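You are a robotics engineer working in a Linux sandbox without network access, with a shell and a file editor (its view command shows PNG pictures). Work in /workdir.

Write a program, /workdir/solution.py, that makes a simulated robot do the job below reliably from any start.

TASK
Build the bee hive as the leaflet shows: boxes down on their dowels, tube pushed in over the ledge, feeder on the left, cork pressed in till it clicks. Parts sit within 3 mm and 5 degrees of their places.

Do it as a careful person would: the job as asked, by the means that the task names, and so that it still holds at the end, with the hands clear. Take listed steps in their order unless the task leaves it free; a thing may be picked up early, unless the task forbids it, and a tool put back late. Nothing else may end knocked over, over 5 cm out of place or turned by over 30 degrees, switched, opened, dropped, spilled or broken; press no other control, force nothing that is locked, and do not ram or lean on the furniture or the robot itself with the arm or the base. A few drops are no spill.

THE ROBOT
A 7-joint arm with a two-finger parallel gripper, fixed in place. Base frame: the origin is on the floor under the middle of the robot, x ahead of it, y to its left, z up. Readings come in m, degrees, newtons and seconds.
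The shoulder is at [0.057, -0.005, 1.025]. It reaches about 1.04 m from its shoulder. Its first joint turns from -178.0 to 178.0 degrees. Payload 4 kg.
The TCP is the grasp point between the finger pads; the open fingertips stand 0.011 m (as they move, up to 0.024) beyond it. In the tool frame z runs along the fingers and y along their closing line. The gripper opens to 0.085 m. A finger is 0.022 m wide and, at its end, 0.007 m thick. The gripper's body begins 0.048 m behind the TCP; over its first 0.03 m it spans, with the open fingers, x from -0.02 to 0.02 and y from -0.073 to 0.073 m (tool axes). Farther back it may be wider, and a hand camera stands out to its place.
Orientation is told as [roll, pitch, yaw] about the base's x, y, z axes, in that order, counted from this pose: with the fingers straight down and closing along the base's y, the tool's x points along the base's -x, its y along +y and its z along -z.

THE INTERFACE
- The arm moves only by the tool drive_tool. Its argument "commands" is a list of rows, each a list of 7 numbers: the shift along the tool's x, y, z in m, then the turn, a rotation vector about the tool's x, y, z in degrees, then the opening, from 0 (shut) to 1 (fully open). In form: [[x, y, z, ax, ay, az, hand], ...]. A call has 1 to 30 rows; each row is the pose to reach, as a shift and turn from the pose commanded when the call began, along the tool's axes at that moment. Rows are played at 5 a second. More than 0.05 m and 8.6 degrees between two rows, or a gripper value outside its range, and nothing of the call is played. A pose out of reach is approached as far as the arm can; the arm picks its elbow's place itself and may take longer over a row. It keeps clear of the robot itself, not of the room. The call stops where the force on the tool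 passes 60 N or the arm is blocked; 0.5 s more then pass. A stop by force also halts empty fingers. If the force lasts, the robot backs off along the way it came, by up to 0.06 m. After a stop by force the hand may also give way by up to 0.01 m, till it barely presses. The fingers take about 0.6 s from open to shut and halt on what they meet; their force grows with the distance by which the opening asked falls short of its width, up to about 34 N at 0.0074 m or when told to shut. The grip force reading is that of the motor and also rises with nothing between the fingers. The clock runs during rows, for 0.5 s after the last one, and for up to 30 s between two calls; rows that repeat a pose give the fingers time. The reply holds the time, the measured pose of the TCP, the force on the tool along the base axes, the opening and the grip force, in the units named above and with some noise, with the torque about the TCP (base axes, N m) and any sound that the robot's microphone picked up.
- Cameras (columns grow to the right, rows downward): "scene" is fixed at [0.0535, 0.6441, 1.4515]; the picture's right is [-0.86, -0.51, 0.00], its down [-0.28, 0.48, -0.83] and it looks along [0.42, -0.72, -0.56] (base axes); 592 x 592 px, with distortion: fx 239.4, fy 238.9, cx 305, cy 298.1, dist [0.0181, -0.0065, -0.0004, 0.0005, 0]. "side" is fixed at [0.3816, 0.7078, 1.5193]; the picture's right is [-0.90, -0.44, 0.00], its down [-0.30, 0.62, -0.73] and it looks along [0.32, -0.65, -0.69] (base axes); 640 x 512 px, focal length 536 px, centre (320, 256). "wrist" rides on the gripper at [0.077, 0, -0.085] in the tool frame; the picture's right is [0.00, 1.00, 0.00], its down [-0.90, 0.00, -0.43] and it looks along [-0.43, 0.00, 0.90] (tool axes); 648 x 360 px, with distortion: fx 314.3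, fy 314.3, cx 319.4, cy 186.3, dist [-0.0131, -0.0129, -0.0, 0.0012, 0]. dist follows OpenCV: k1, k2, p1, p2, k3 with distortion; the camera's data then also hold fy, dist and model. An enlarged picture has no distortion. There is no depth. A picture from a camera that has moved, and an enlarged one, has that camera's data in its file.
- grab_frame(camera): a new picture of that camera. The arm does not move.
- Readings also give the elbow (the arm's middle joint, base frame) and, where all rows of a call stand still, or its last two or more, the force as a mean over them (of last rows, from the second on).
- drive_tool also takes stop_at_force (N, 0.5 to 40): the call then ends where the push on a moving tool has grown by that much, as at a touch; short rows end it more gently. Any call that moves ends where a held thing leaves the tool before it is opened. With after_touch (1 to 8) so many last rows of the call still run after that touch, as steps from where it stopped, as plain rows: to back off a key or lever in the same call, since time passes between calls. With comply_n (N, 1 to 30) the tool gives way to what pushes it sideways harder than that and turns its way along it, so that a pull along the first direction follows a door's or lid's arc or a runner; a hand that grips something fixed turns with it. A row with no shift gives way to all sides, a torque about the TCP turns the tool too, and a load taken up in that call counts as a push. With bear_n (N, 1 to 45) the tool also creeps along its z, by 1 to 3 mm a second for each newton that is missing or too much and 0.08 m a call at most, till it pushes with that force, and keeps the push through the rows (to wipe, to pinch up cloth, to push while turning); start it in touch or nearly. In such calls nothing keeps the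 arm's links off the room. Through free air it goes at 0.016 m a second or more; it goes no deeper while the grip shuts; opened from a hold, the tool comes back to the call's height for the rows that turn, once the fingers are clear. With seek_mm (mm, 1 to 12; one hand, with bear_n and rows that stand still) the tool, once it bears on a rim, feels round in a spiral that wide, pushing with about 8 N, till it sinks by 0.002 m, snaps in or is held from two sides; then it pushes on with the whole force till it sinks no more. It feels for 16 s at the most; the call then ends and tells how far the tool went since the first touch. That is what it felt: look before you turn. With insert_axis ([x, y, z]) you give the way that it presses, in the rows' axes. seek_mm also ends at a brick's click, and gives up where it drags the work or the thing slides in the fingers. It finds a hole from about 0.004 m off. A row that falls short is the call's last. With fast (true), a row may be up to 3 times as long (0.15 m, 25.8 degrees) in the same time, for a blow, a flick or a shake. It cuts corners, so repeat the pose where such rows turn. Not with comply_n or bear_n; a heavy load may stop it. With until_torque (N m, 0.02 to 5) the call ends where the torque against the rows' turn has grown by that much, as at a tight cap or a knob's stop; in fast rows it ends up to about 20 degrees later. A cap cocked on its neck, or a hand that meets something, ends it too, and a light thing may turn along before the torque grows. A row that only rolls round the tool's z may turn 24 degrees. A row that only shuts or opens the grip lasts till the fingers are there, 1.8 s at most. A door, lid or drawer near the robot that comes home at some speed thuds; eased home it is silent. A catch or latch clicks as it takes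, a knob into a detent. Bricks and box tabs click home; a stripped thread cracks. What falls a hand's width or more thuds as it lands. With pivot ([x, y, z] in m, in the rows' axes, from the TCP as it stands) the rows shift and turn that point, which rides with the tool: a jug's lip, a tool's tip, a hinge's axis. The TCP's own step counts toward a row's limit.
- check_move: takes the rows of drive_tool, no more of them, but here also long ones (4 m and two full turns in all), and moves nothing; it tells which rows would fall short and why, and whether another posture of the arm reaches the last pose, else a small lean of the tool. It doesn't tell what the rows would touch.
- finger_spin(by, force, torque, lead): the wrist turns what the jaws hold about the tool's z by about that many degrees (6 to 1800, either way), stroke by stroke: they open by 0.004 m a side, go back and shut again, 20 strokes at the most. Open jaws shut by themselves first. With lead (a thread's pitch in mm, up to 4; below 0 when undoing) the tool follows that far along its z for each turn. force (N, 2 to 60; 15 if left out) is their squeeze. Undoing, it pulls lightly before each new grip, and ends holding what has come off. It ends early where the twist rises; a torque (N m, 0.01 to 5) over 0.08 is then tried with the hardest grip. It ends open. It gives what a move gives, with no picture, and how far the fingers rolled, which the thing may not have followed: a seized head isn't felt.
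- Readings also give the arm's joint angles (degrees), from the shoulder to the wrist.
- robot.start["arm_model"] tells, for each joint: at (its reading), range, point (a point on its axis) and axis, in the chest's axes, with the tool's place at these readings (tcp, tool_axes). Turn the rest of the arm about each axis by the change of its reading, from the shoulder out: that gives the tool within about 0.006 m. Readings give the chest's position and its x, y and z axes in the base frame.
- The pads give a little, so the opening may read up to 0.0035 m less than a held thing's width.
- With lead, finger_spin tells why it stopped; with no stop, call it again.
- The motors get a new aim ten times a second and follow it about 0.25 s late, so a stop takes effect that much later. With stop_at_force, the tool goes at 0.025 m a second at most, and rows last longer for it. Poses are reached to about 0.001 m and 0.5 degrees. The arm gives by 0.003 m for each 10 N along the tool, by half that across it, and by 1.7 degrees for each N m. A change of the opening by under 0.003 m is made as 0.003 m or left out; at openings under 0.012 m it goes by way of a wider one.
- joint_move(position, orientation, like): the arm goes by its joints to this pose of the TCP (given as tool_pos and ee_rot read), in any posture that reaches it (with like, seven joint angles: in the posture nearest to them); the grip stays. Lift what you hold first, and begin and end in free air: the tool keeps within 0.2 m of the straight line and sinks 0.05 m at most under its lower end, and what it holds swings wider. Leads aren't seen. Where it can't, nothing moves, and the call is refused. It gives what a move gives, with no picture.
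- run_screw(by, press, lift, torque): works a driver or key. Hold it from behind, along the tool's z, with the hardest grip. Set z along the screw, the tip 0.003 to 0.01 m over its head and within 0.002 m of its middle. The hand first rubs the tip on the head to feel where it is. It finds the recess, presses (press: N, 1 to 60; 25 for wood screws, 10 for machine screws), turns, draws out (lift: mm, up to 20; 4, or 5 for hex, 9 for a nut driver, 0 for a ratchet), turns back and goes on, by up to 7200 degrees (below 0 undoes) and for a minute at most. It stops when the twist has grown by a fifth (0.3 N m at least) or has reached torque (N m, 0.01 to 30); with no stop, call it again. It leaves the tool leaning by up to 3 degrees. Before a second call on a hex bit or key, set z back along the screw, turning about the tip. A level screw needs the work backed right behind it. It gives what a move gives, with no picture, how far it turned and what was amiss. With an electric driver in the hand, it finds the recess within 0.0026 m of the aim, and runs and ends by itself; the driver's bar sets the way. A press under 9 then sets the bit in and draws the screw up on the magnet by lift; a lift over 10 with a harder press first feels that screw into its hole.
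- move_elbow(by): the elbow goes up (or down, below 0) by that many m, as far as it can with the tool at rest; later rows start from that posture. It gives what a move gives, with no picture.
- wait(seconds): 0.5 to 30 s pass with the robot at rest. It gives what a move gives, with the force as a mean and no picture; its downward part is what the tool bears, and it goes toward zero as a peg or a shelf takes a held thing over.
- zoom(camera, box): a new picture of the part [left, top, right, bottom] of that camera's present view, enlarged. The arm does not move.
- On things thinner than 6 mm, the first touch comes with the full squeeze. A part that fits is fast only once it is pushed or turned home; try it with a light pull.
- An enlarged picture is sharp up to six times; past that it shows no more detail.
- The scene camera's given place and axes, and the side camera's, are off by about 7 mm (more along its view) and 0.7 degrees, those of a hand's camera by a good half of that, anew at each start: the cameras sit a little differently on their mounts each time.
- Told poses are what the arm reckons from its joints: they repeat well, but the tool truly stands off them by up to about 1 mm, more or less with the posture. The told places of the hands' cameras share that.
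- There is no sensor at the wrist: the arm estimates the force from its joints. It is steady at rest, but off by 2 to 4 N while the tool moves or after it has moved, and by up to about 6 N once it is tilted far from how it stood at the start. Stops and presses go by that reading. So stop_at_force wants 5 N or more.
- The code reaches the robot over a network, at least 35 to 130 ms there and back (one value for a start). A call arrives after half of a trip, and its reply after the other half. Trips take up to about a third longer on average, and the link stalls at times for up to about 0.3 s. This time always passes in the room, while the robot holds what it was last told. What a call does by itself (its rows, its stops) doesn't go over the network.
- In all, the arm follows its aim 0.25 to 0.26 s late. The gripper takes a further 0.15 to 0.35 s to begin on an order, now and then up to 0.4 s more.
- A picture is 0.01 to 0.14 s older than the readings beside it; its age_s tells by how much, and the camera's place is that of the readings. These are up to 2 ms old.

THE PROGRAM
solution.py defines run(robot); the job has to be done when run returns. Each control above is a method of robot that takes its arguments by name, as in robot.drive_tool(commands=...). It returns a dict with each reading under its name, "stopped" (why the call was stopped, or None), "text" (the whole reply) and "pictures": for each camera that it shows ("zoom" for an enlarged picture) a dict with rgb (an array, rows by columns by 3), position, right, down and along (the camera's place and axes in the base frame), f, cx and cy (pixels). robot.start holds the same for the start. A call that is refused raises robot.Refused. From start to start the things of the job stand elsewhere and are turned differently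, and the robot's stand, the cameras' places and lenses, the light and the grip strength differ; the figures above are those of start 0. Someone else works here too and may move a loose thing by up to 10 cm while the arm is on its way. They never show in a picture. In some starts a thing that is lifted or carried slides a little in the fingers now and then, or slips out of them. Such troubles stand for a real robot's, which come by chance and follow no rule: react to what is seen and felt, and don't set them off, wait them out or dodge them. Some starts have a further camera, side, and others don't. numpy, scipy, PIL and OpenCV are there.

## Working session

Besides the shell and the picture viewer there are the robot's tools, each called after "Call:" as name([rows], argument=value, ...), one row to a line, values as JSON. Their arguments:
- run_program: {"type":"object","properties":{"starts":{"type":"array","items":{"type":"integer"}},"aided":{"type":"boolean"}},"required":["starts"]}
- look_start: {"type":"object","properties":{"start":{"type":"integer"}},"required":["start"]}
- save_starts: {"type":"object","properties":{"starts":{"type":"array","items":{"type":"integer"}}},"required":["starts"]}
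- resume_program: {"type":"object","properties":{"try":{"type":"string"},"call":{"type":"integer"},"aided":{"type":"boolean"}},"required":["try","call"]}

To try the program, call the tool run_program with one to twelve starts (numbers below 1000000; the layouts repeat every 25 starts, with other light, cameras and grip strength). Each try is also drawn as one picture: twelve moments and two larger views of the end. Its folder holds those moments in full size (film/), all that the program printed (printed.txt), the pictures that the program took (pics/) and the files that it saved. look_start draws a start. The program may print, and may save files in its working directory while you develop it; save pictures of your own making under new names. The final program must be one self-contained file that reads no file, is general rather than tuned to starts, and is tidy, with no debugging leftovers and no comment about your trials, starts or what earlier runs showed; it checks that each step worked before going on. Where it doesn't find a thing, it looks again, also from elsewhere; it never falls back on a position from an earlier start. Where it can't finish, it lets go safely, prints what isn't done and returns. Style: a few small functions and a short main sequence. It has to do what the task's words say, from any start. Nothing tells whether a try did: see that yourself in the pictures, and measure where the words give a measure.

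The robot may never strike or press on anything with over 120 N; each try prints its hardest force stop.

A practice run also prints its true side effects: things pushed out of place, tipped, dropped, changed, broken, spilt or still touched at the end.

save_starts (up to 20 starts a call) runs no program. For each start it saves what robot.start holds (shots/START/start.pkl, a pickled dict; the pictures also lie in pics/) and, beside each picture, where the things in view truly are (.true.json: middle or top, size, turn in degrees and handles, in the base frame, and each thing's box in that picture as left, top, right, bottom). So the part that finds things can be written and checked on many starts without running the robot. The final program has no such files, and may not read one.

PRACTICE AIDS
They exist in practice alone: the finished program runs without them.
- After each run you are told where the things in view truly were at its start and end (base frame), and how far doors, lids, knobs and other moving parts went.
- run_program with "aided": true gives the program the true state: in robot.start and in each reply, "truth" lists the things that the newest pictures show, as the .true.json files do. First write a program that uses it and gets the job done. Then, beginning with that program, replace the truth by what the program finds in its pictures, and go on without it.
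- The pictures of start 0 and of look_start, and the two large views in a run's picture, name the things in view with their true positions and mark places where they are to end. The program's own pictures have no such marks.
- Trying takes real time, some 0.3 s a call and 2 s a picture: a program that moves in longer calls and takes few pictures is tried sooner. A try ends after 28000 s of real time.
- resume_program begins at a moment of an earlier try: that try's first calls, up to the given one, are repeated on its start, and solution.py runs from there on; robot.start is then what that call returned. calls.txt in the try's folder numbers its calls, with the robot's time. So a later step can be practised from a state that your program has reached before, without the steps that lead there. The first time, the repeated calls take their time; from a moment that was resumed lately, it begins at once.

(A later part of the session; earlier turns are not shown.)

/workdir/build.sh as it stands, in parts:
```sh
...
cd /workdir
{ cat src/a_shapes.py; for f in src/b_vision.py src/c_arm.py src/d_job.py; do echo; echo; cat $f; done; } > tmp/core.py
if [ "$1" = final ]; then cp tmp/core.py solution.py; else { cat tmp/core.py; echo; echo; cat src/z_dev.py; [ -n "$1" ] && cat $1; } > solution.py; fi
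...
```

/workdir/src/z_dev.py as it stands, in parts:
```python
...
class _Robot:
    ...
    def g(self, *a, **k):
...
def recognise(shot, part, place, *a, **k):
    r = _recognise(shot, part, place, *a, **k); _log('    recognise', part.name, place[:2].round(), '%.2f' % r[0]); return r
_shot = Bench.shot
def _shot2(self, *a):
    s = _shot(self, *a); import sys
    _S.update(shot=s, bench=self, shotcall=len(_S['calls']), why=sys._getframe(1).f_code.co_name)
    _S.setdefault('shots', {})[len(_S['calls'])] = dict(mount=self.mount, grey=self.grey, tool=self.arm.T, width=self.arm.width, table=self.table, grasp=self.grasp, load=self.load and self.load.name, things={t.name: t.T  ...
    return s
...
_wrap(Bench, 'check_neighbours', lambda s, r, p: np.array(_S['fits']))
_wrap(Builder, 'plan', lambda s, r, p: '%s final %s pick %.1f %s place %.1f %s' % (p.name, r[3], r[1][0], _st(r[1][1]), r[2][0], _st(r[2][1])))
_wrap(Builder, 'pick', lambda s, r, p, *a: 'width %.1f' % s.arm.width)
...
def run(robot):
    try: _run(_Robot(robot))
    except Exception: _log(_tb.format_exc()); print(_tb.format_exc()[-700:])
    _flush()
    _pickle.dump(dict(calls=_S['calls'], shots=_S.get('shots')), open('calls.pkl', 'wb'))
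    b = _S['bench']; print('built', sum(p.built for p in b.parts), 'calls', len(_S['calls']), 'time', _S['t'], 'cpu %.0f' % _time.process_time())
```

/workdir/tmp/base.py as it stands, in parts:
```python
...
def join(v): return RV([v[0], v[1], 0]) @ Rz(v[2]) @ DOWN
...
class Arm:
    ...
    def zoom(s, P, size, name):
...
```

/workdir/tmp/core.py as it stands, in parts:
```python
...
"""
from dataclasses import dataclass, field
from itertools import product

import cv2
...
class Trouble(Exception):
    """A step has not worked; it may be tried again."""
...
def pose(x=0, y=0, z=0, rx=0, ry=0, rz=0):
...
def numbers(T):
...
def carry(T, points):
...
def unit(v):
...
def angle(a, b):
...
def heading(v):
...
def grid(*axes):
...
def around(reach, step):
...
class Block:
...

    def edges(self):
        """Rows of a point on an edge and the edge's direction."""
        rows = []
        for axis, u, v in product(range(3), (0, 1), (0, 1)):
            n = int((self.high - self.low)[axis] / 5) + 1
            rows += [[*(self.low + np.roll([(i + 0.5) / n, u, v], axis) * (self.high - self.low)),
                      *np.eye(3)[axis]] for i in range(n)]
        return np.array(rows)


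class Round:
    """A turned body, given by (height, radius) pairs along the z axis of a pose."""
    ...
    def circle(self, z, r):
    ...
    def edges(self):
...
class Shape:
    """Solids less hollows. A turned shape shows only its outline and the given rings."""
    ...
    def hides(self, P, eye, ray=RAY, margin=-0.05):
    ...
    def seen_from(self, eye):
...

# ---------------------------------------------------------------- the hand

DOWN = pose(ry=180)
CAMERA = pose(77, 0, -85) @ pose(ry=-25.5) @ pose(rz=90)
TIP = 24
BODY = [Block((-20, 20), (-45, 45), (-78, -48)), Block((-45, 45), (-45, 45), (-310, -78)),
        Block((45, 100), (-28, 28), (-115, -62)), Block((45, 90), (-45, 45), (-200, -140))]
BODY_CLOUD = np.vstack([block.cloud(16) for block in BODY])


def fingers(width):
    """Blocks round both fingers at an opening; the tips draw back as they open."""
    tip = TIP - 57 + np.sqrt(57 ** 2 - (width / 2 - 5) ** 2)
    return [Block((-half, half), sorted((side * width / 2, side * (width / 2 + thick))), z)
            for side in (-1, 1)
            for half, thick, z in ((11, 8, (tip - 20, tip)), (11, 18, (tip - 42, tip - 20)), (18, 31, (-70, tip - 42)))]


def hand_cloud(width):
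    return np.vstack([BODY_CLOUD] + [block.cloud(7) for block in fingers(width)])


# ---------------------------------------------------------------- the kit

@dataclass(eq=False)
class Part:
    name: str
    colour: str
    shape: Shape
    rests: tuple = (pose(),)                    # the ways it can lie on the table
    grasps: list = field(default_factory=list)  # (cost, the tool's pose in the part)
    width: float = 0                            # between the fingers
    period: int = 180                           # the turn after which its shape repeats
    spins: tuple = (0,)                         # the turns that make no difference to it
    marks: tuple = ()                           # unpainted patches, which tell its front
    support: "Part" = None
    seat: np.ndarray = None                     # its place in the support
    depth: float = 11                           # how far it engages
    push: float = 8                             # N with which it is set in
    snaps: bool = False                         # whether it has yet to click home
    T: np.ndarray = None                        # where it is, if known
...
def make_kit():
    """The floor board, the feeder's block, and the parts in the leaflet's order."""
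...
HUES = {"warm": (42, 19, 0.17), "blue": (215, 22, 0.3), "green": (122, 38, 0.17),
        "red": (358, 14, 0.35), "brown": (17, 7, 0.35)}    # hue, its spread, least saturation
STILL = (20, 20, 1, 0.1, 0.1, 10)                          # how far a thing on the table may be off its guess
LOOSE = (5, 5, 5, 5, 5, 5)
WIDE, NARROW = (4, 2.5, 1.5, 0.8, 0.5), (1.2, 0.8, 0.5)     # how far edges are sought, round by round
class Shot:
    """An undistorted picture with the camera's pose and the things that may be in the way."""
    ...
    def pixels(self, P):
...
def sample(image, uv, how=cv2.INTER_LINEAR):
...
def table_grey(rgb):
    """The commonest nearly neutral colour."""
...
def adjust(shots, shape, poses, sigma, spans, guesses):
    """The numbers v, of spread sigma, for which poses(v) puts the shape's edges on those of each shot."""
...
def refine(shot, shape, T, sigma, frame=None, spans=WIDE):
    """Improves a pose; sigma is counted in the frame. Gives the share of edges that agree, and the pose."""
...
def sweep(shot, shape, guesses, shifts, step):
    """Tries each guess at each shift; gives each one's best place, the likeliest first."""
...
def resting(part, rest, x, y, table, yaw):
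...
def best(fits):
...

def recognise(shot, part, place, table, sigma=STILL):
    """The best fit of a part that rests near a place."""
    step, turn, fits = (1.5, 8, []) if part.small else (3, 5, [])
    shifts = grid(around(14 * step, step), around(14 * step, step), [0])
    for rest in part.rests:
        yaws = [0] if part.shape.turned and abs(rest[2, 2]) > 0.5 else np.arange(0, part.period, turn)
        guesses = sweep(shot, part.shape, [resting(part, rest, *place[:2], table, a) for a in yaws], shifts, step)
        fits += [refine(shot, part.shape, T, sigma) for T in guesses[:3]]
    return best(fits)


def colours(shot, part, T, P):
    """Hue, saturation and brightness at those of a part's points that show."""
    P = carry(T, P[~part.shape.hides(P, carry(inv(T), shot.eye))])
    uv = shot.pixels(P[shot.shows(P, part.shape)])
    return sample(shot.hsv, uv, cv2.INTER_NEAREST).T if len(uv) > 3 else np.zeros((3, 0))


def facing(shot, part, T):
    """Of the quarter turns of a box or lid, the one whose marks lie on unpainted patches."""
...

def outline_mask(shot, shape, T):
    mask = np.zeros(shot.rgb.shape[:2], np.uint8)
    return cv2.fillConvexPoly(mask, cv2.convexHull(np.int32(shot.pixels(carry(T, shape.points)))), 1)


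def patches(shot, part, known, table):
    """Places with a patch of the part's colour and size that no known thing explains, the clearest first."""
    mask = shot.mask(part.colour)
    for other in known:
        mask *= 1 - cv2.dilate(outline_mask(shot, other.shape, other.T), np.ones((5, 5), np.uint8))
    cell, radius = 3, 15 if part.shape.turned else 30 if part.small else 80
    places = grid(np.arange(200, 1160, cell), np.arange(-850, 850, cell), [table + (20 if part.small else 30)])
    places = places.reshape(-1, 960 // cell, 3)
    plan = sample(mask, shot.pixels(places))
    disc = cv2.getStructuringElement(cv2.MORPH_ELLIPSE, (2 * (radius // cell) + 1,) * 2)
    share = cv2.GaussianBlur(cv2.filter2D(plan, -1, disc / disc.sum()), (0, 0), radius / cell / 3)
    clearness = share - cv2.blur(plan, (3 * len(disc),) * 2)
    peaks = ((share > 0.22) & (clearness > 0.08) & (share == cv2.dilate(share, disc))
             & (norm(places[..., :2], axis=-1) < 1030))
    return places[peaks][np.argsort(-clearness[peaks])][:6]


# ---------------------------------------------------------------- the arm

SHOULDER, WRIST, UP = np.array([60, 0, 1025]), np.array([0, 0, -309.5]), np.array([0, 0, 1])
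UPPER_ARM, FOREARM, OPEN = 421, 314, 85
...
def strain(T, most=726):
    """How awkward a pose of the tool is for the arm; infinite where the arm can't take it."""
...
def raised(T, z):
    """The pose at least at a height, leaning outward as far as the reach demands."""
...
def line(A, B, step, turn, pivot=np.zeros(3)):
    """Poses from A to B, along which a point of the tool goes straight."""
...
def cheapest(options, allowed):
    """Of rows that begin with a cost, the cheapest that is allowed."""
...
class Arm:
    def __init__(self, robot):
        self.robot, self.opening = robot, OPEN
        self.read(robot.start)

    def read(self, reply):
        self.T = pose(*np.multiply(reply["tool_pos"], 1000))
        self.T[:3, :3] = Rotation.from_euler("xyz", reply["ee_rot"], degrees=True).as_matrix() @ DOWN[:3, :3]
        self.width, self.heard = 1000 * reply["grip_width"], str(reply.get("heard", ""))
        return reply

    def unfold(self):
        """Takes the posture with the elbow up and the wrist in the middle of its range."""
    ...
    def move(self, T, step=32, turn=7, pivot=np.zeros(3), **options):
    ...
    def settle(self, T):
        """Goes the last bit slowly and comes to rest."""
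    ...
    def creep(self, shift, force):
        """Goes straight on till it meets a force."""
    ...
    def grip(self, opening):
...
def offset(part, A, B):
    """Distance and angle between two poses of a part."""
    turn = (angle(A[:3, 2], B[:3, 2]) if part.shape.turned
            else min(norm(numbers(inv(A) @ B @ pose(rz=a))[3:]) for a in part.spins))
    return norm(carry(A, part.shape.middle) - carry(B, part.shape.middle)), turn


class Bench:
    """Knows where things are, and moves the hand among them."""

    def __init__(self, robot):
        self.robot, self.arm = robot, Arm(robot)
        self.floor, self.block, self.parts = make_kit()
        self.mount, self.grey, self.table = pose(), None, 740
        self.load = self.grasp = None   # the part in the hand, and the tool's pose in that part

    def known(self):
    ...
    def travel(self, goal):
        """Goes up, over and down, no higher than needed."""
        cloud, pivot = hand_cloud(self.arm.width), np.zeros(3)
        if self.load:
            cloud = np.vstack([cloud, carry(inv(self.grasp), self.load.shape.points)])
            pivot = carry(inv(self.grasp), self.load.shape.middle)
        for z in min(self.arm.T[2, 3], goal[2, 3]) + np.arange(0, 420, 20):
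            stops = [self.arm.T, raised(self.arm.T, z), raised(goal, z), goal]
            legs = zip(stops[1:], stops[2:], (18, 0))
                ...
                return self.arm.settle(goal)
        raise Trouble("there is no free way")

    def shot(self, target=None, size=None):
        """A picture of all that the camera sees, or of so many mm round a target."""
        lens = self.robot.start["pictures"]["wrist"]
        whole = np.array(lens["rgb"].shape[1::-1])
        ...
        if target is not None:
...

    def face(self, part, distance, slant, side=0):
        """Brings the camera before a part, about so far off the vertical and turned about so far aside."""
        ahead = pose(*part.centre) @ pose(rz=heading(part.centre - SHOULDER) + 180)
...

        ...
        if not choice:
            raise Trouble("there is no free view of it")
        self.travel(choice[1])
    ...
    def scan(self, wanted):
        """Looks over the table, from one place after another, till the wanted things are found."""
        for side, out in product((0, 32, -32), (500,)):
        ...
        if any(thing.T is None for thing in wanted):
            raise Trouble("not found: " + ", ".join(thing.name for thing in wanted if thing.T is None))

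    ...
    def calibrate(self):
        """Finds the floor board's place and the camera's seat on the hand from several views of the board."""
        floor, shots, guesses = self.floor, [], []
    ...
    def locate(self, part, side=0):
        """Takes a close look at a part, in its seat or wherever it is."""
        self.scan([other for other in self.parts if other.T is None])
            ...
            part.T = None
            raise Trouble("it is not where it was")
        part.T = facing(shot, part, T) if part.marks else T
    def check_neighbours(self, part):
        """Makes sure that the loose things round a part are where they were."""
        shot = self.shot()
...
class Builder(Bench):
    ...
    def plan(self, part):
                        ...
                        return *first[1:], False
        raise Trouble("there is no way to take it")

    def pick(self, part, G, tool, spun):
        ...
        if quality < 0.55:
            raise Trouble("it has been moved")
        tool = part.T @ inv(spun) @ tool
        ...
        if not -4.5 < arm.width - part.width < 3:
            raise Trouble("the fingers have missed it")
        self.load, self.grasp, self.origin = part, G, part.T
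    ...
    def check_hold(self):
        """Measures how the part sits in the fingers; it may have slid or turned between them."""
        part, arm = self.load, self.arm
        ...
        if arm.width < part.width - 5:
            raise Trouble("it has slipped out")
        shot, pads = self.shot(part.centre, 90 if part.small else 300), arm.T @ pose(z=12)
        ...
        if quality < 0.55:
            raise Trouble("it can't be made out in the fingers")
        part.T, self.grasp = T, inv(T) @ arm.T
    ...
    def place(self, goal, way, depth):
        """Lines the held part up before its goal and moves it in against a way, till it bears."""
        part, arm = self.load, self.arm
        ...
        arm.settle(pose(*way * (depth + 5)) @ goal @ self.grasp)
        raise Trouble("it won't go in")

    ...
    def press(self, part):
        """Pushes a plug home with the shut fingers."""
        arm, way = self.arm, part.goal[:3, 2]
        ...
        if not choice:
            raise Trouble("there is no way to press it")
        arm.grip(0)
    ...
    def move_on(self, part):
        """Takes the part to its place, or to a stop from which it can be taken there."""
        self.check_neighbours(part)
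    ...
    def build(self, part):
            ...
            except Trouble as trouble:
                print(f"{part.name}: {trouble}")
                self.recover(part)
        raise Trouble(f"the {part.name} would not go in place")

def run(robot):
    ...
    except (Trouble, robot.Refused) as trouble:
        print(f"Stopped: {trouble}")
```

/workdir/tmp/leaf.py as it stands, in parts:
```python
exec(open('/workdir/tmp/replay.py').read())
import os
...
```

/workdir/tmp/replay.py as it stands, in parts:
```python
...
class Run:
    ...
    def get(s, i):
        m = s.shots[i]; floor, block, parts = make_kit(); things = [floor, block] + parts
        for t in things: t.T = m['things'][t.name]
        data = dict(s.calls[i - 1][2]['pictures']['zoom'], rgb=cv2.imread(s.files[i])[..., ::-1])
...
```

```bash
cd /workdir && cp -r src tmp/src_v1 && python3 - <<'E'
s = open('src/a_shapes.py').read()
head = s[:s.index('# ---------------------------------------------------------------- the hand')]
head = head.replace("from dataclasses import dataclass, field\nfrom itertools import product", "from dataclasses import dataclass\nfrom functools import lru_cache\nfrom itertools import product")
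tail = '''# ---------------------------------------------------------------- the hand

DOWN = pose(ry=180)
CAMERA = pose(77, 0, -85) @ pose(ry=-25.5) @ pose(rz=90)
BODY = [Block((-20, 20), (-45, 45), (-78, -48)), Block((-45, 45), (-45, 45), (-310, -78)),
        Block((45, 100), (-28, 28), (-115, -62)), Block((45, 90), (-45, 45), (-200, -140))]


def tips(width):
    """How far the fingertips stand beyond the TCP at an opening."""
    return np.sqrt(57 ** 2 - (width / 2 - 5) ** 2) - 33


def fingers(width):
    tip = tips(width)
    joints = (11, 8, (tip - 20, tip)), (11, 18, (tip - 42, tip - 20)), (18, 31, (-70, tip - 42))
    return [Block((-half, half), sorted((side * width / 2, side * (width / 2 + thick))), z)
            for side in (-1, 1) for half, thick, z in joints]


@lru_cache
def hand_cloud(width):
    return np.vstack([block.cloud(16) for block in BODY] + [block.cloud(7) for block in fingers(width)])


class Grasp:
    """A way to hold a part: the tool's pose in the part, from the place of the fingertips."""

    def __init__(self, place, width, cost=0):
        self.tool, self.width, self.cost = place @ DOWN @ pose(z=-tips(width)), width, cost


def rail_grasps(places, width, lowest):
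    """Across a wall or bar that runs along the x axis of each place, the tips down to a height."""
    return [Grasp(place @ pose(z=lowest + 11 * abs(np.sin(np.radians(lean)))) @ pose(rz=way)
                  @ pose(x=-12 * np.sin(np.radians(lean)), ry=lean), width)
            for place, way, lean in product(places, (0, 180), around(48, 8))]


def round_grasps(low, high, radius):
    """Across a plug's head at every slant, or over its two ends; the better the pads cover it, the cheaper."""
    covers = {}
    heights, touch = np.arange(low - 6, high, 0.5), np.arange(low, high)
    for slant, spare in product(around(150, 15), (2.5, 5.5)):
        s, c = np.sin(np.radians(slant)), np.cos(np.radians(slant))
        x, dz = -np.sign(slant) * max(radius - spare - 11 * abs(c), 0), touch - heights[:, None]
        cover = np.clip(np.minimum(dz * c - x * s, 22 - 2 * abs(dz * s + x * c)), 0, 10).sum(1)
        for free in (True, heights - 11 * abs(s) >= low + 2.5, heights + 11 * abs(s) <= high - 2.5):
            covers[x, heights[np.argmax(cover * free)], slant] = np.max(cover * free)
    most = max(covers.values())
    return ([Grasp(pose(x, 0, z, ry=slant), 2 * radius, 60 * (1 - cover / most) ** 2)
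             for (x, z, slant), cover in covers.items() if cover > 0.15 * most]
            + [Grasp(pose(z=high / 2, rx=90) @ pose(z=spare - radius), high, 8 + 2 * spare) for spare in (2.5, 5.5)])


# ---------------------------------------------------------------- the kit

@dataclass(eq=False)
class Part:
    name: str
    colours: list                   # its paint, then other colours that it shows
    shape: Shape
    rests: tuple = (pose(),)        # the ways it can lie on a flat top
    grasps: list = ()
    period: int = 180               # the turn after which its shape repeats
    spins: tuple = (0,)             # the turns that make no difference to it
    marks: tuple = ()               # unpainted patches, which tell its front
    support: "Part" = None
    seat: np.ndarray = None         # its place in the support
    depth: float = 11               # how far it engages
    push: float = 8                 # N with which it is set in
    presses: int = 0                # tries left to make it click home
    T: np.ndarray = None            # where it is, if known
    loose: bool = True

    @property
    def centre(self):
        return carry(self.T, self.shape.middle)

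    @property
    def span(self):
        return norm(self.shape.bounds.high - self.shape.bounds.low)

    @property
    def small(self):
        return self.span < 150

    @property
    def goal(self):
        return self.support.T @ self.seat


def square(half, low, high):
    return Block((-half, half), (-half, half), (low, high))


def dowels(z):
    return [Round([(z - 1, 4), (z + 7.5, 4), (z + 11, 1.6)], pose(k, k)) for k in (-60, 60)]


def box(name, paint, height, hollows, marks=(), **more):
    walls = [pose(rz=a) @ pose(y=60) for a in (0, 90, 180, 270)]
    ends = [grid(k + around(1, 1), k + around(1, 1), [height + 11.2]) for k in (-60, 60)]
    return Part(name, [paint, "warm"], Shape([square(70, 0, height)] + dowels(height), hollows),
                grasps=rail_grasps(walls, 20, height - 25), marks=ends + list(marks),
                spins=(0,) if marks else (0, 180), **more)


def plug(name, profile, head, rings=(), **more):
    return Part(name, ["warm"], Shape([Round(profile)], rings=rings), (pose(), pose(ry=90), pose(ry=180)),
                round_grasps(*head), period=360, spins=range(0, 360, 15), **more)


def make_fittings():
    """The floor board, the feeder's block and the leaflet."""
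    board = [square(70, -20, 0), Block((-125, 85), (-85, 85), (-30, -20)), Block((-108, -70), (-30, 30), (-20, -1))]
    block = Shape([square(30, 0, 22)], [Round([(0, 11), (22, 11)])])
    return (Part("floor board", ["warm"], Shape(board + dowels(0)), period=360, loose=False),
            Part("feeder block", ["brown"], block, period=90),
            Part("leaflet", list(HUES), Shape([Block((-210, 210), (0, 297), (-2, 0))]), (pose(rx=60),), loose=False))


def make_parts(floor):
    """The parts in the leaflet's order."""
    lining = [carry(pose(rz=a), grid(around(30, 6), [49.7], [27, 32, 37])) for a in (0, 180, 270)]
    entrance = Round([(6, 8.7), (26, 8.7)], pose(-44, 0, 26, ry=-90))
    nest = box("nest box", "blue", 50, [square(50, 0, 50), entrance], lining, support=floor, seat=pose())
    tube = plug("entrance tube", [(0, 6.1), (3, 8), (26, 8), (26.01, 10.5), (52, 10.5)], (27, 52, 10.5),
                support=nest, seat=pose(z=-0.5) @ entrance.T, depth=26, push=14)
    brood = box("brood box", "green", 50, [square(50, 5, 50), square(30, 0, 5)], support=nest, seat=pose(z=50))
    tray = [square(50, 5, 35), square(12, 0, 5)]
    lower = box("lower honey box", "warm", 35, tray, support=brood, seat=pose(z=50))
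    upper = box("upper honey box", "warm", 35, tray, support=lower, seat=pose(z=35))
    ring = Round([(19, 23), (20.3, 23)], pose(y=36))
    holes = [Round([(0, 10.5), (20.3, 10.5)], pose(y=36)), Round([(0, 9.5), (20, 9.5)], pose(y=-36))]
    lid = Part("lid", ["red"], Shape([square(74, 0, 20), Block((-60, 60), (-8, 8), (20, 38)), ring], holes),
               grasps=rail_grasps([pose()], 16, 22.5), period=360, marks=[ring.circle(20.5, 17)[:, :3]],
               support=upper, seat=pose(z=35))
    cork = plug("cork", [(0, 7.5), (2.5, 9), (12, 9), (12.01, 12.5), (28.6, 12.5), (30, 11.3)], (12, 30, 12.5),
                support=lid, seat=pose(0, -36, 8), depth=12, presses=3)
    jar = [(0, 7.5), (3, 10), (16, 10), (16.01, 18), (25.3, 18), (25.31, 17), (57, 17), (59.1, 16.1), (60, 14)]
    feeder = plug("feeder", jar, (29, 60, 17), [(25.4, 17.05)], support=lid, seat=pose(0, 36, 4), depth=16)
    return [nest, tube, brood, lower, upper, lid, cork, feeder]
'''
open('src/a_shapes.py', 'w').write(head + tail)

s = open('src/b_vision.py').read()
s = s.replace("STILL = (20, 20, 1, 0.1, 0.1, 10)                          # how far", "STILL = (20, 20, 0.4, 0.1, 0.1, 10)                        # how far")
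a, b = s.index('def recognise('), s.index('def colours(')
s = s[:a] + '''def recognise(shot, part, place, level, rests, sigma=STILL):
    """The best fit of a part that lies near a place, in one of the given ways."""
    step, turn, fits = (1.5, 8, []) if part.small else (3, 5, [])
    shifts = grid(around(22 * step, step), around(22 * step, step), [0])
    for rest in rests:
        yaws = [0] if part.shape.turned and abs(rest[2, 2]) > 0.5 else np.arange(0, part.period, turn)
        guesses = sweep(shot, part.shape, [resting(part, rest, *place[:2], level, a) for a in yaws], shifts, step)
        fits += [refine(shot, part.shape, T, sigma) for T in guesses[:3]]
        fits += [(quality - 0.12, T) for quality, T in [refine(shot, part.shape, T, LOOSE) for T in guesses[:2]]]
    return best(fits)


def find_leaflet(shot, leaflet, table):
    """Its pose, if it stands at the back of the table."""
    guesses = [resting(leaflet, leaflet.rests[0], 1000, y, table, yaw - 90)
               for y, yaw in product(around(400, 200), around(30, 3))]
    guesses = sweep(shot, leaflet.shape, guesses, grid(around(180, 6), around(108, 6), [0]), 6)
    quality, T = best(refine(shot, leaflet.shape, T, STILL, spans=(12, 6, 3)) for T in guesses[:4])
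    return T if quality > 0.8 and len(shot.edges(leaflet.shape, T)) > 100 else None


''' + s[b:]
a = s.index('def outline_mask(')
s = s[:a] + '''def patches(shot, part, known, table):
    """Places with a patch of the part's colour and size that no known thing explains, the clearest first."""
    colour, explained = part.colours[0], np.zeros(shot.rgb.shape[:2], np.uint8)
    for other in sorted(known, key=lambda other: other.centre[2]):
        outline = cv2.convexHull(np.int32(shot.pixels(carry(other.T, other.shape.solids[0].cloud(8)))))
        cv2.fillConvexPoly(explained, outline, int(colour in other.colours))
    mask = shot.mask(colour) * (1 - cv2.dilate(explained, np.ones((5, 5), np.uint8)))
    cell, radius = 3, 15 if part.shape.turned else 30 if part.small else 80
    places = grid(np.arange(200, 1160, cell), np.arange(-850, 850, cell), [table + (20 if part.small else 30)])
    places = places.reshape(-1, 960 // cell, 3)
    plan = sample(mask, shot.pixels(places))
    disc = cv2.getStructuringElement(cv2.MORPH_ELLIPSE, (2 * (radius // cell) + 1,) * 2)
    share = cv2.GaussianBlur(cv2.filter2D(plan, -1, disc / disc.sum()), (0, 0), radius / cell / 3)
    clearness = share - cv2.blur(plan, (3 * len(disc),) * 2)
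    peaks = ((share > 0.2) & (clearness > 0.08) & (share == cv2.dilate(share, disc))
             & (norm(places[..., :2], axis=-1) < 1080))
    return list(places[peaks][np.argsort(-clearness[peaks])][:6])
'''
open('src/b_vision.py', 'w').write(s)

s = open('src/a_shapes.py').read()
s = s.replace('''    def edges(self):
        return np.vstack([self.circle(z, r) for z, r in zip(self.z, self.r)])
''', '''    def edges(self):
        return np.vstack([self.circle(z, r) for z, r in zip(self.z, self.r)])

    def cloud(self, _):
        return self.edges()[:, :3]
''')
open('src/a_shapes.py', 'w').write(s)

s = open('src/c_arm.py').read()
s = s.replace('''        self.width, self.heard = 1000 * reply["grip_width"], str(reply.get("heard", ""))
        return reply
''', '''        self.width = 1000 * reply["grip_width"]
        self.snaps += "snap" in str(reply.get("heard"))
        return reply
''').replace("self.robot, self.opening = robot, OPEN", "self.robot, self.opening, self.snaps = robot, OPEN, 0")
open('src/c_arm.py', 'w').write(s)
E
cat > src/d_job.py <<'E'
# ---------------------------------------------------------------- finding things

GOOD = 0.62                                 # share of a shape's edges that must agree with a picture
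SIGHT = pose(77, 0, -85) @ pose(ry=-16)     # a ray of the camera that is well clear of the fingers
LOOKOUTS = [pose(*SHOULDER) @ pose(rz=side) @ pose(out, 0, 210) @ pose(rz=180) @ pose(ry=lean) @ DOWN
            for side, out, lean in ((0, 500, 35), (32, 500, 35), (-32, 500, 35), (15, 620, 30), (-15, 620, 30),
                                    (20, 400, 25), (-20, 400, 25), (52, 550, 30), (-52, 550, 30))]


def offset(part, A, B):
    """Distance and angle between two poses of a part."""
    turn = (angle(A[:3, 2], B[:3, 2]) if part.shape.turned
            else min(norm(numbers(inv(A) @ B @ pose(rz=a))[3:]) for a in part.spins))
    return norm(carry(A, part.shape.middle) - carry(B, part.shape.middle)), turn


class Bench:
    """Knows where things are, and moves the hand among them."""

    def __init__(self, robot):
        self.robot, self.arm = robot, Arm(robot)
        self.floor, self.block, self.leaflet = make_fittings()
        self.parts = make_parts(self.floor)
        self.mount, self.grey, self.table = pose(), None, 740
        self.load = self.grasp = None   # the part in the hand, and the tool's pose in that part

    def known(self):
        return [thing for thing in [self.floor, self.block, self.leaflet] + self.parts
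                if thing.T is not None and thing is not self.load]

    def clear(self, T, cloud, margin, apart_from=()):
        P = carry(T, cloud)
        return P[:, 2].min() > self.table + min(margin, 2) and not any(
            thing.shape.holds(carry(inv(thing.T), P), margin).any()
            for thing in self.known() if thing not in apart_from)

    def travel(self, goal):
        """Goes up, over and down, no higher than needed."""
        cloud, pivot, lowest = hand_cloud(round(self.arm.width)), np.zeros(3), self.table + 170
        if self.load:
            cloud = np.vstack([cloud, carry(inv(self.grasp), self.load.shape.points)])
            pivot, lowest = carry(inv(self.grasp), self.load.shape.middle), self.table
        for z in max(lowest, min(self.arm.T[2, 3], goal[2, 3])) + np.arange(0, 420, 20):
            stops = [self.arm.T, raised(self.arm.T, z), raised(goal, z), goal]
            legs = zip(stops[1:], stops[2:], (18, 0))
            if all(self.clear(T, cloud, margin) and carry(T, cloud)[:, 2].min() > self.table + margin
                   for A, B, margin in legs for T in line(A, B, 12, 5, pivot)):
                for stop in stops[1:]:
                    if norm(numbers(inv(self.arm.T) @ stop)) > 4:
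                        self.arm.move(stop, pivot=pivot)
                return self.arm.settle(goal)
        raise Trouble("there is no free way")

    def shot(self, target=None, size=None):
        """A picture of all that the camera sees, or of so many mm round a target."""
        lens = self.robot.start["pictures"]["wrist"]
        whole = np.array(lens["rgb"].shape[1::-1])
        corner, span = 0 * whole, whole
        if target is not None:
            x, y, z = carry(inv(self.arm.T @ CAMERA @ self.mount), target)
            span = whole * np.clip(lens["f"] * size / z / whole[1], 1 / 6, 1)
            corner = np.clip(np.array([lens["cx"], lens["cy"]]) + lens["f"] * np.array([x, y]) / z - span / 2,
                             0, whole - span)
        box = np.r_[corner, corner + span].astype(int).tolist()
        data = self.robot.zoom(camera="wrist", box=box)["pictures"]["zoom"]
        self.grey = table_grey(data["rgb"]) if self.grey is None else self.grey
        screens = [(Shape(fingers(self.arm.width)), self.arm.T)] + [(thing.shape, thing.T) for thing in self.known()]
        return Shot(data, self.mount, self.grey, screens)

    def face(self, part, distance, slant, side=0):
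        """Brings the camera before a part, about so far off the vertical and turned about so far aside."""
        ahead = pose(*part.centre) @ pose(rz=heading(part.centre - SHOULDER) + 180)
        options = []
        for turn, lean, back in product(around(150, 15), around(56, 7), (0, 60, 120)):
            T = ahead @ pose(rz=turn) @ pose(ry=lean) @ DOWN @ pose(z=-distance - back) @ inv(SIGHT)
            misfit = ((abs(lean) - slant) / 5) ** 2 + ((turn - side) / 30) ** 2 + back / 10
            options.append((strain(T, 720) + misfit, T))
        head = carry(part.T, part.shape.points[part.shape.points[:, 2] > part.shape.middle[2] + 2][::7])

        def hidden(T):
            return np.any([other.shape.hides(carry(inv(other.T), head), carry(inv(other.T) @ T, SIGHT[:3, 3]))
                           for other in self.known() if other is not part] + [np.zeros(len(head))], 0).mean()
        for most in (0.15, 0.5):
            choice = cheapest(options, lambda T: self.clear(T, hand_cloud(OPEN), 25) and hidden(T) < most)
            if choice:
                self.travel(choice[1])
                self.arm.grip(OPEN)
                return self.shot(part.centre, 100 if part.small else 1.1 * part.span)
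        raise Trouble("there is no free view of it")

    def scan(self, wanted):
        """Looks over the table, from one place after another, till the wanted things are found."""
        for lookout in LOOKOUTS:
            if all(thing.T is not None for thing in wanted):
                return
            self.travel(lookout)
            self.arm.grip(OPEN)
            overview = self.shot()
            if self.leaflet.T is None:
                self.leaflet.T = find_leaflet(overview, self.leaflet, self.table)
            self.identify(overview, wanted if self.floor.T is None else wanted + [self.block])
        if any(thing.T is None for thing in wanted):
            raise Trouble("not found: " + ", ".join(thing.name for thing in wanted if thing.T is None))

    def identify(self, overview, wanted):
        """Takes a closer picture of each patch that may be a missing thing, and of such a thing's seat."""
        for small, colour in product((False, True), HUES):
            kind = [thing for thing in wanted if (thing.small, thing.colours[0]) == (small, colour)]
            places = patches(overview, kind[0], self.known(), self.table) if kind else []
            places += [carry(thing.goal, thing.shape.middle) for thing in kind
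                       if thing.support and not thing.support.loose]
            for place in places:
                missing = [thing for thing in kind if thing.T is None]
                if missing:
                    shot = self.shot(place, 120 if small else 1.4 * kind[0].span)
                    quality, T, thing = best((*self.examine(shot, thing, place), thing) for thing in missing)
                    if quality > (0.73 if thing.shape.turned else GOOD):
                        thing.T = T

    def examine(self, shot, part, place):
        """The best fit of a part in the direction of a place, on the table or on top of a known thing."""
        if part is self.floor:
            return recognise(shot, part, place, self.table, part.rests, (20, 20, 10, 0.5, 0.5, 10))
        tops = [(thing, solid, carry(thing.T, solid.high)[2]) for thing in self.known() if thing.T[2, 2] > 0.99
                for solid in thing.shape.solids if isinstance(solid, Block)]
        core, fits = part.shape.middle + 0.85 * (part.shape.points - part.shape.middle), []
        for thing, solid, level in [(None, None, self.table)] + tops:
            spot = place + (place - shot.eye) * (level + 20 - place[2]) / (place - shot.eye)[2]
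            borne = not thing or solid.holds(carry(inv(thing.T), [*spot[:2], level]), part.span / 6)
            if borne and not any(other.shape.solids[0].holds(carry(inv(other.T), spot), -part.span / 12)
                                 for other in self.known() if other is not part):
                fits.append(recognise(shot, part, spot, level, part.rests))
        return best(fit for fit in fits if fit[0] > 0 and self.clear(fit[1], core, -2, [part]))

    def calibrate(self):
        """Finds the floor board's place and the camera's seat on the hand from several views of the board."""
        floor, shots, guesses = self.floor, [], []
        self.scan([floor])
        for slant, side in ((0, 0), (20, 90), (28, 135), (20, -90), (28, -135)):
            shots.append(self.face(floor, 290, slant, side))
            guess = sweep(shots[-1], floor.shape, [floor.T], grid(around(30, 3), around(30, 3), [0]), 3)
            guesses.append(best(refine(shots[-1], floor.shape, T, (20, 20, 20, 1, 1, 3)) for T in guess)[1])

        def poses(v):
            return [shot.T @ inv(shot.T @ pose(*v[:6]) @ pose(*slack)) @ floor.T @ pose(*v[6:12])
                    for shot, slack in zip(shots, v[12:].reshape(-1, 6))]
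        sigma = np.r_[[4] * 3, [0.4] * 3, [30] * 3, 0.3, 0.3, 5, ([0.3] * 3 + [0.05] * 3) * len(shots)]
        v = adjust(shots, floor.shape, poses, sigma, (4, 3, 2, 1.2, 0.8), guesses)
        self.mount, T = pose(*v[:6]), floor.T @ pose(*v[6:12])
        floor.T = pose(*T[:3, 3], rz=heading(T[:, 0]))
        self.table = floor.T[2, 3] + floor.shape.bounds.low[2]

    def locate(self, part, side=0):
        """Takes a close look at a part, in its seat or wherever it is."""
        self.scan(self.parts)
        shot = self.face(part, 260, 35 if part.small else 0, side)
        quality, T, seated = 0, None, offset(part, part.T, part.goal)[0] < 20
        if seated and part.small:
            depths = np.outer(np.arange(-1, part.depth + 2, 0.5), part.goal[:3, 2])
            quality, T = best(refine(shot, part.shape, T, (0.4, 0.4, 3, 0.1, 0.1, 0.1), T, NARROW)
                              for T in [part.goal] + sweep(shot, part.shape, [part.goal], depths, 1))
        if quality < GOOD:
            guesses = [part.T] + sweep(shot, part.shape, [part.T], grid(*[around(12, 1.5)] * 3), 1.5)
            quality, T = best(refine(shot, part.shape, T, LOOSE) for T in guesses)
        if quality < GOOD or not seated:
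            penalty = 0.2 if part.small else 0.08
            quality, T = max((quality, T), self.examine(shot, part, part.centre),
                             key=lambda fit: fit[0] - penalty * (fit[1] is T))
        if quality < GOOD:
            part.T = None
            raise Trouble("it is not where it was")
        T = facing(shot, part, T) if part.marks else T
        part.T = max((T @ pose(rz=a) for a in part.spins), key=lambda spun: spun[:, 0] @ part.goal[:, 0])

    def check_neighbours(self, part):
        """Makes sure that the loose things round a part are where they were."""
        shot, near = self.shot(), []
        for other in self.known():
            rows = other.shape.seen_from(carry(inv(other.T), shot.eye))
            if (other.loose and 0 < norm(other.centre - part.centre) < (other.span + part.span) / 2 + 60
                    and len(shot.edges(other.shape, other.T)) > 0.4 * len(rows)):
                quality, T = refine(shot, other.shape, other.T, (2, 2, 0.5, 0.1, 0.1, 2))
                other.T = T if quality > 0.5 else None
        self.scan(self.parts)


# ---------------------------------------------------------------- handling

ROOM = 11       # by which the fingers are opened wider than a part
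DETOUR = 20     # the cost of setting a part down on its way


def link(starts, ends):
    """The cheapest grasp that serves at both ends of a move: cost, grasp, and the two ways."""
    return min(((grasp.cost + starts[grasp][0] + ends[grasp][0], grasp, starts[grasp], ends[grasp])
                for grasp in starts if grasp in ends), key=lambda route: route[0], default=(np.inf,))


class Builder(Bench):
    def __init__(self, robot):
        super().__init__(robot)
        self.spots = []                     # places on the table that big parts have left
        self.origin = self.girth = None     # where the part in the hand came from, and its width there

    def holds(self, part, T, grasps, rolls=(0,)):
        """For each grasp that can hold the part at a pose, the best way: cost, tool pose and spun part."""
        spins, ways = [T @ pose(rz=a) for a in part.spins], {}

        def allowed(tool, spun, margin, cloud):
            return (self.clear(tool, cloud, 1.5, [part]) and self.clear(tool, cloud, margin, [part, part.support])
                    and self.clear(tool @ pose(z=-30), cloud, margin, [part, part.support])
                    and not part.shape.holds(carry(inv(spun) @ tool, cloud), 1.5).any())
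        for grasp in grasps:
            options, cloud = [], hand_cloud(grasp.width + ROOM)
            for roll in rolls:
                rolled = grasp.tool @ pose(z=12, rx=roll) @ pose(z=-12)
                for spun in spins:
                    tool = pose(z=0.4 * abs(roll)) @ spun @ rolled
                    cost = strain(tool) + strain(pose(z=25) @ tool) + roll ** 2 / 2 + 4 * (roll != 0)
                    options += [(cost, tool, spun, 9, cloud), (cost + 4, tool, spun, 3, cloud)]
            ways[grasp] = cheapest(options, allowed)
        return {grasp: way[:3] for grasp, way in ways.items() if way}

    def stops(self, part):
        """Poses on the table at which the part could be set down and taken anew."""
        spots = sorted(self.spots + [part.centre], key=lambda spot: norm(spot - part.centre))[:4]
        poses = [resting(part, rest, *spot[:2], self.table, yaw) for spot, rest in product(spots, part.rests[:2])
                 for yaw in ([0] if part.shape.turned and rest[2, 2] > 0.5 else range(0, 360, 45))]
        return [T for T in poses if self.clear(pose(z=3) @ T, part.shape.points, 25, [part])]

    def plan(self, part):
        """A grasp, the way to take the part with it, the way to set it down, and whether that is its place."""
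        ends, routes = self.holds(part, part.goal, part.grasps), []
        for rolls in ((0,), around(21, 3)):
            starts = self.holds(part, part.T, part.grasps, rolls)
            routes.append((*link(starts, ends), True))
            for T in self.stops(part) if starts and routes[-1][0] > DETOUR else []:
                stops = self.holds(part, T, [grasp for grasp in part.grasps if grasp in starts or grasp in ends])
                cost, *route = link(starts, stops)
                cost += DETOUR + min(link(stops, ends)[0], 100) + norm(T[:3, 3] - part.centre) / 40
                routes.append((cost, *route, False))
            cost, *route = min(routes, key=lambda route: route[0])
            if cost < 100:
                break
        if cost == np.inf:
            raise Trouble("there is no way to take it")
        return route

    def pick(self, part, grasp, tool, spun):
        arm = self.arm
        self.travel(tool @ pose(z=-50))
        arm.grip(grasp.width + ROOM)
        quality, part.T = refine(self.shot(part.centre, 90 if part.small else 300), part.shape, spun,
                                 (4, 4, 0.3, 0.1, 0.1, 2))
        if quality < 0.5:
            raise Trouble("it has been moved")
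        tool = part.T @ inv(spun) @ tool
        arm.move(tool, step=5, stop_at_force=10)
        arm.settle(tool)
        arm.grip(0)
        if not -4.5 < arm.width - grasp.width < 3:
            arm.grip(grasp.width + ROOM)
            raise Trouble("the fingers have missed it")
        self.load, self.grasp, self.origin, self.girth = part, grasp.tool, part.T, grasp.width
        if not part.small and part.centre[2] < self.table + 35:
            self.spots.append(part.centre)
        way = part.goal[:3, 2] if offset(part, part.T, part.goal)[0] < part.depth + 5 else UP
        arm.move(raised(pose(*30 * way) @ arm.T, 0), step=8)

    def check_hold(self):
        """Measures how the part sits in the fingers; it may have slid or turned between them."""
        part, arm = self.load, self.arm
        part.T = arm.T @ inv(self.grasp)
        if arm.width < self.girth - 5:
            raise Trouble("it has slipped out")
        shot, pads = self.shot(part.centre, 90 if part.small else 300), arm.T @ pose(z=12)
        turns = [pads @ pose(ry=a) @ inv(pads) @ part.T for a in around(24, 3)]
        guesses = sweep(shot, part.shape, turns, grid(around(16, 1), [0], around(16, 1)) @ pads[:3, :3].T, 1)
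        sigma = (1.5, 0.7, 3, 0.5, 1, 0.5) if part.small else (5, 2, 5, 3, 5, 1)
        quality, T = refine(shot, part.shape, part.T, sigma, pads, NARROW)
        fits = [(quality + 0.1 * part.small + 0.03, T), refine(shot, part.shape, part.T, sigma, pads)]
        fits += [refine(shot, part.shape, T, sigma, pads, spans) for T, spans in product(guesses[:2], (WIDE, NARROW))]
        quality, T = best(fits)
        if quality < 0.55:
            raise Trouble("it can't be made out in the fingers")
        part.T, self.grasp = T, inv(T) @ arm.T

    def line_up(self, wanted):
        for _ in range(4):
            self.arm.settle(wanted @ self.grasp)
            self.check_hold()
            distance, turn = offset(self.load, self.load.T, wanted)
            if distance < 0.7 and turn < 0.8:
                return
        self.arm.settle(wanted @ self.grasp)

    def place(self, goal, way, depth, push):
        """Lines the held part up before its goal and moves it in against a way, till it bears."""
        arm = self.arm
        self.travel(pose(*way * (depth + 22)) @ goal @ self.grasp)
        self.check_hold()
        aside = unit(np.cross(way, arm.T[:3, 1]))
        for shift in (0, 0, 2, -2):
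            self.line_up(pose(*way * (depth + 5) + aside * shift) @ goal)
            arm.creep(-way * (depth + 10 + push), push)
            if (arm.T @ inv(self.grasp) - goal)[:3, 3] @ way < max(depth / 2, 5):
                return self.let_go(way)
        arm.settle(pose(*way * (depth + 5)) @ goal @ self.grasp)
        raise Trouble("it won't go in")

    def let_go(self, way):
        part, arm = self.load, self.arm
        part.T, self.load = arm.T @ inv(self.grasp), None
        arm.grip(self.girth + ROOM)
        arm.move(raised(pose(*way * 40) @ arm.T, 0), step=10)

    def free_hand(self):
        """A part that is still in the hand goes back where it came from; one that has fallen counts as lost."""
        if self.load and self.arm.width < self.girth - 5:
            self.load.T, self.load = None, None
        if self.load:
            self.travel(pose(z=25) @ self.origin @ self.grasp)
            self.arm.creep(-45 * UP, 8)
            self.let_go(UP)

    def move_on(self, part):
        """Takes the part to its place, or to a stop from which it can be taken there."""
        self.check_neighbours(part)
        grasp, (_, tool, spun), (_, _, goal), final = self.plan(part)
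        self.pick(part, grasp, tool, spun)
        self.place(goal, *((goal[:3, 2], part.depth, part.push) if final else (UP, 0, 6)))

    def press(self, part):
        """Pushes a plug home with the shut fingers."""
        arm, way = self.arm, part.goal[:3, 2]
        end = part.T @ pose(z=part.shape.bounds.high[2] + 15)
        tools = [end @ pose(rz=a) @ pose(ry=slant) @ DOWN @ pose(z=5 - tips(0))
                 for a, slant in product(range(0, 360, 30), around(90, 6))]
        choice = cheapest([(strain(T), T) for T in tools],
                          lambda T: self.clear(pose(*-way * 15) @ T, hand_cloud(0), 3, [part]))
        if not choice:
            raise Trouble("there is no way to press it")
        arm.grip(0)
        self.travel(choice[1])
        force, snaps = 34 if part.presses else part.push, arm.snaps
        arm.creep(-way * (20 + force), force)
        arm.move(choice[1], step=10)
        part.presses = 0 if arm.snaps > snaps else max(part.presses - 1, 0)

    def build(self, part):
        for attempt in range(16):
            try:
                self.free_hand()
                self.locate(part, (0, 0, 60, -60)[attempt % 4])
                distance, turn = offset(part, part.T, part.goal)
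                if distance < (1.5 if part.small else 2.5) and turn < 3 and not part.presses:
                    part.loose = False
                    return
                if part.small and distance < part.depth - 2 and turn < 6:
                    self.press(part)
                else:
                    self.move_on(part)
            except Trouble as trouble:
                print(f"{part.name}: {trouble}")
        raise Trouble(f"the {part.name} would not go in place")


def run(robot):
    builder = Builder(robot)
    try:
        builder.arm.unfold()
        builder.calibrate()
        for part in builder.parts:
            builder.build(part)
    except (Trouble, robot.Refused) as trouble:
        print(f"Stopped: {trouble}")
E
sed -i 's/for t in \[self.floor, self.block\] + self.parts/for t in [self.floor, self.block, self.leaflet] + self.parts/; s/sum(p.built for p in b.parts)/sum(not p.loose for p in b.parts)/' src/z_dev.py
python3 - <<'E'
s = open('/workdir/src/z_dev.py').read()
s = s.replace("'%s final %s pick %.1f %s place %.1f %s' % (p.name, r[3],", "'%s final %s grasp %.0f w%d pick %.1f %s place %.1f %s' % (p.name, r[3], r[0].cost, r[0].width,")
s = s.replace("'%.2f' % r[0]); return r", "'level %.0f %.2f' % (a[0], r[0])); return r")
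open('/workdir/src/z_dev.py', 'w').write(s)
s = open('/workdir/tmp/replay.py').read()
s = s.replace("floor, block, parts = make_kit(); things = [floor, block] + parts", "things = list(make_fittings()); things += make_parts(things[0])").replace("t.T = m['things'][t.name]", "t.T = m['things'].get(t.name)")
open('/workdir/tmp/replay.py', 'w').write(s)
E
./build.sh && python3 - <<'E'
exec(open('/workdir/tmp/core.py').read())
np.set_printoptions(suppress=True, precision=1, linewidth=170)
f = make_fittings(); P = make_parts(f[0])
for p in P: print(p.name, len(p.grasps))
for p in (P[1], P[6], P[7]):
    print(p.name, [(round(angle(-g.tool[:3, 2], UP)), *(g.tool @ pose(z=tips(g.width)))[[0, 2], 3].round(1).tolist(), round(g.cost)) for g in p.grasps if g.tool[0, 2] <= 1e-6 and round(angle(-g.tool[:3, 2], UP)) in (0, 45, 90, 135)])
E
```

```text
989 tmp/core.py
nest box 104
entrance tube 64
brood box 104
lower honey box 104
upper honey box 104
lid 26
cork 84
feeder 74
entrance tube [(0, 0.0, 21.0, 0), (0, 0.0, 29.5, 5), (45, -0.2, 26.5, 34), (45, -0.2, 37.5, 34), (45, 0.0, 26.5, 35), (45, 0.0, 37.5, 35), (90, -8.0, 37.0, 10), (90, -8.0, 40.5, 10), (90, -5.0, 37.5, 21), (90, -5.0, 40.5, 21), (135, -0.2, 44.5, 34), (135, -0.2, 41.5, 34), (135, 0.0, 42.5, 35), (135, 0.0, 41.5, 35), (90, 0.0, 26.0, 13), (90, 0.0, 26.0, 19)]
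cork [(0, 0.0, 6.0, 0), (0, 0.0, 14.5, 10), (45, -2.2, 12.0, 12), (45, -2.2, 22.5, 41), (45, 0.0, 11.5, 26), (90, -10.0, 20.0, 0), (90, -10.0, 25.5, 4), (90, -10.0, 16.5, 3), (90, -7.0, 20.5, 5), (90, -7.0, 25.5, 12), (90, -7.0, 16.5, 10), (135, -2.2, 29.0, 12), (135, -2.2, 19.5, 37), (135, 0.0, 27.5, 26), (90, 0.0, 15.0, 13), (90, 0.0, 15.0, 19)]
feeder [(0, 0.0, 23.0, 0), (0, 0.0, 31.5, 3), (45, -6.7, 35.0, 9), (45, -6.7, 39.5, 10), (45, -3.7, 32.0, 21), (45, -3.7, 39.5, 21), (90, -14.5, 39.0, 12), (90, -14.5, 42.5, 12), (90, -11.5, 39.0, 12), (90, -11.5, 42.5, 12), (135, -6.7, 52.0, 9), (135, -6.7, 49.5, 9), (135, -3.7, 49.0, 21), (90, 0.0, 30.0, 13), (90, 0.0, 30.0, 19)]
```

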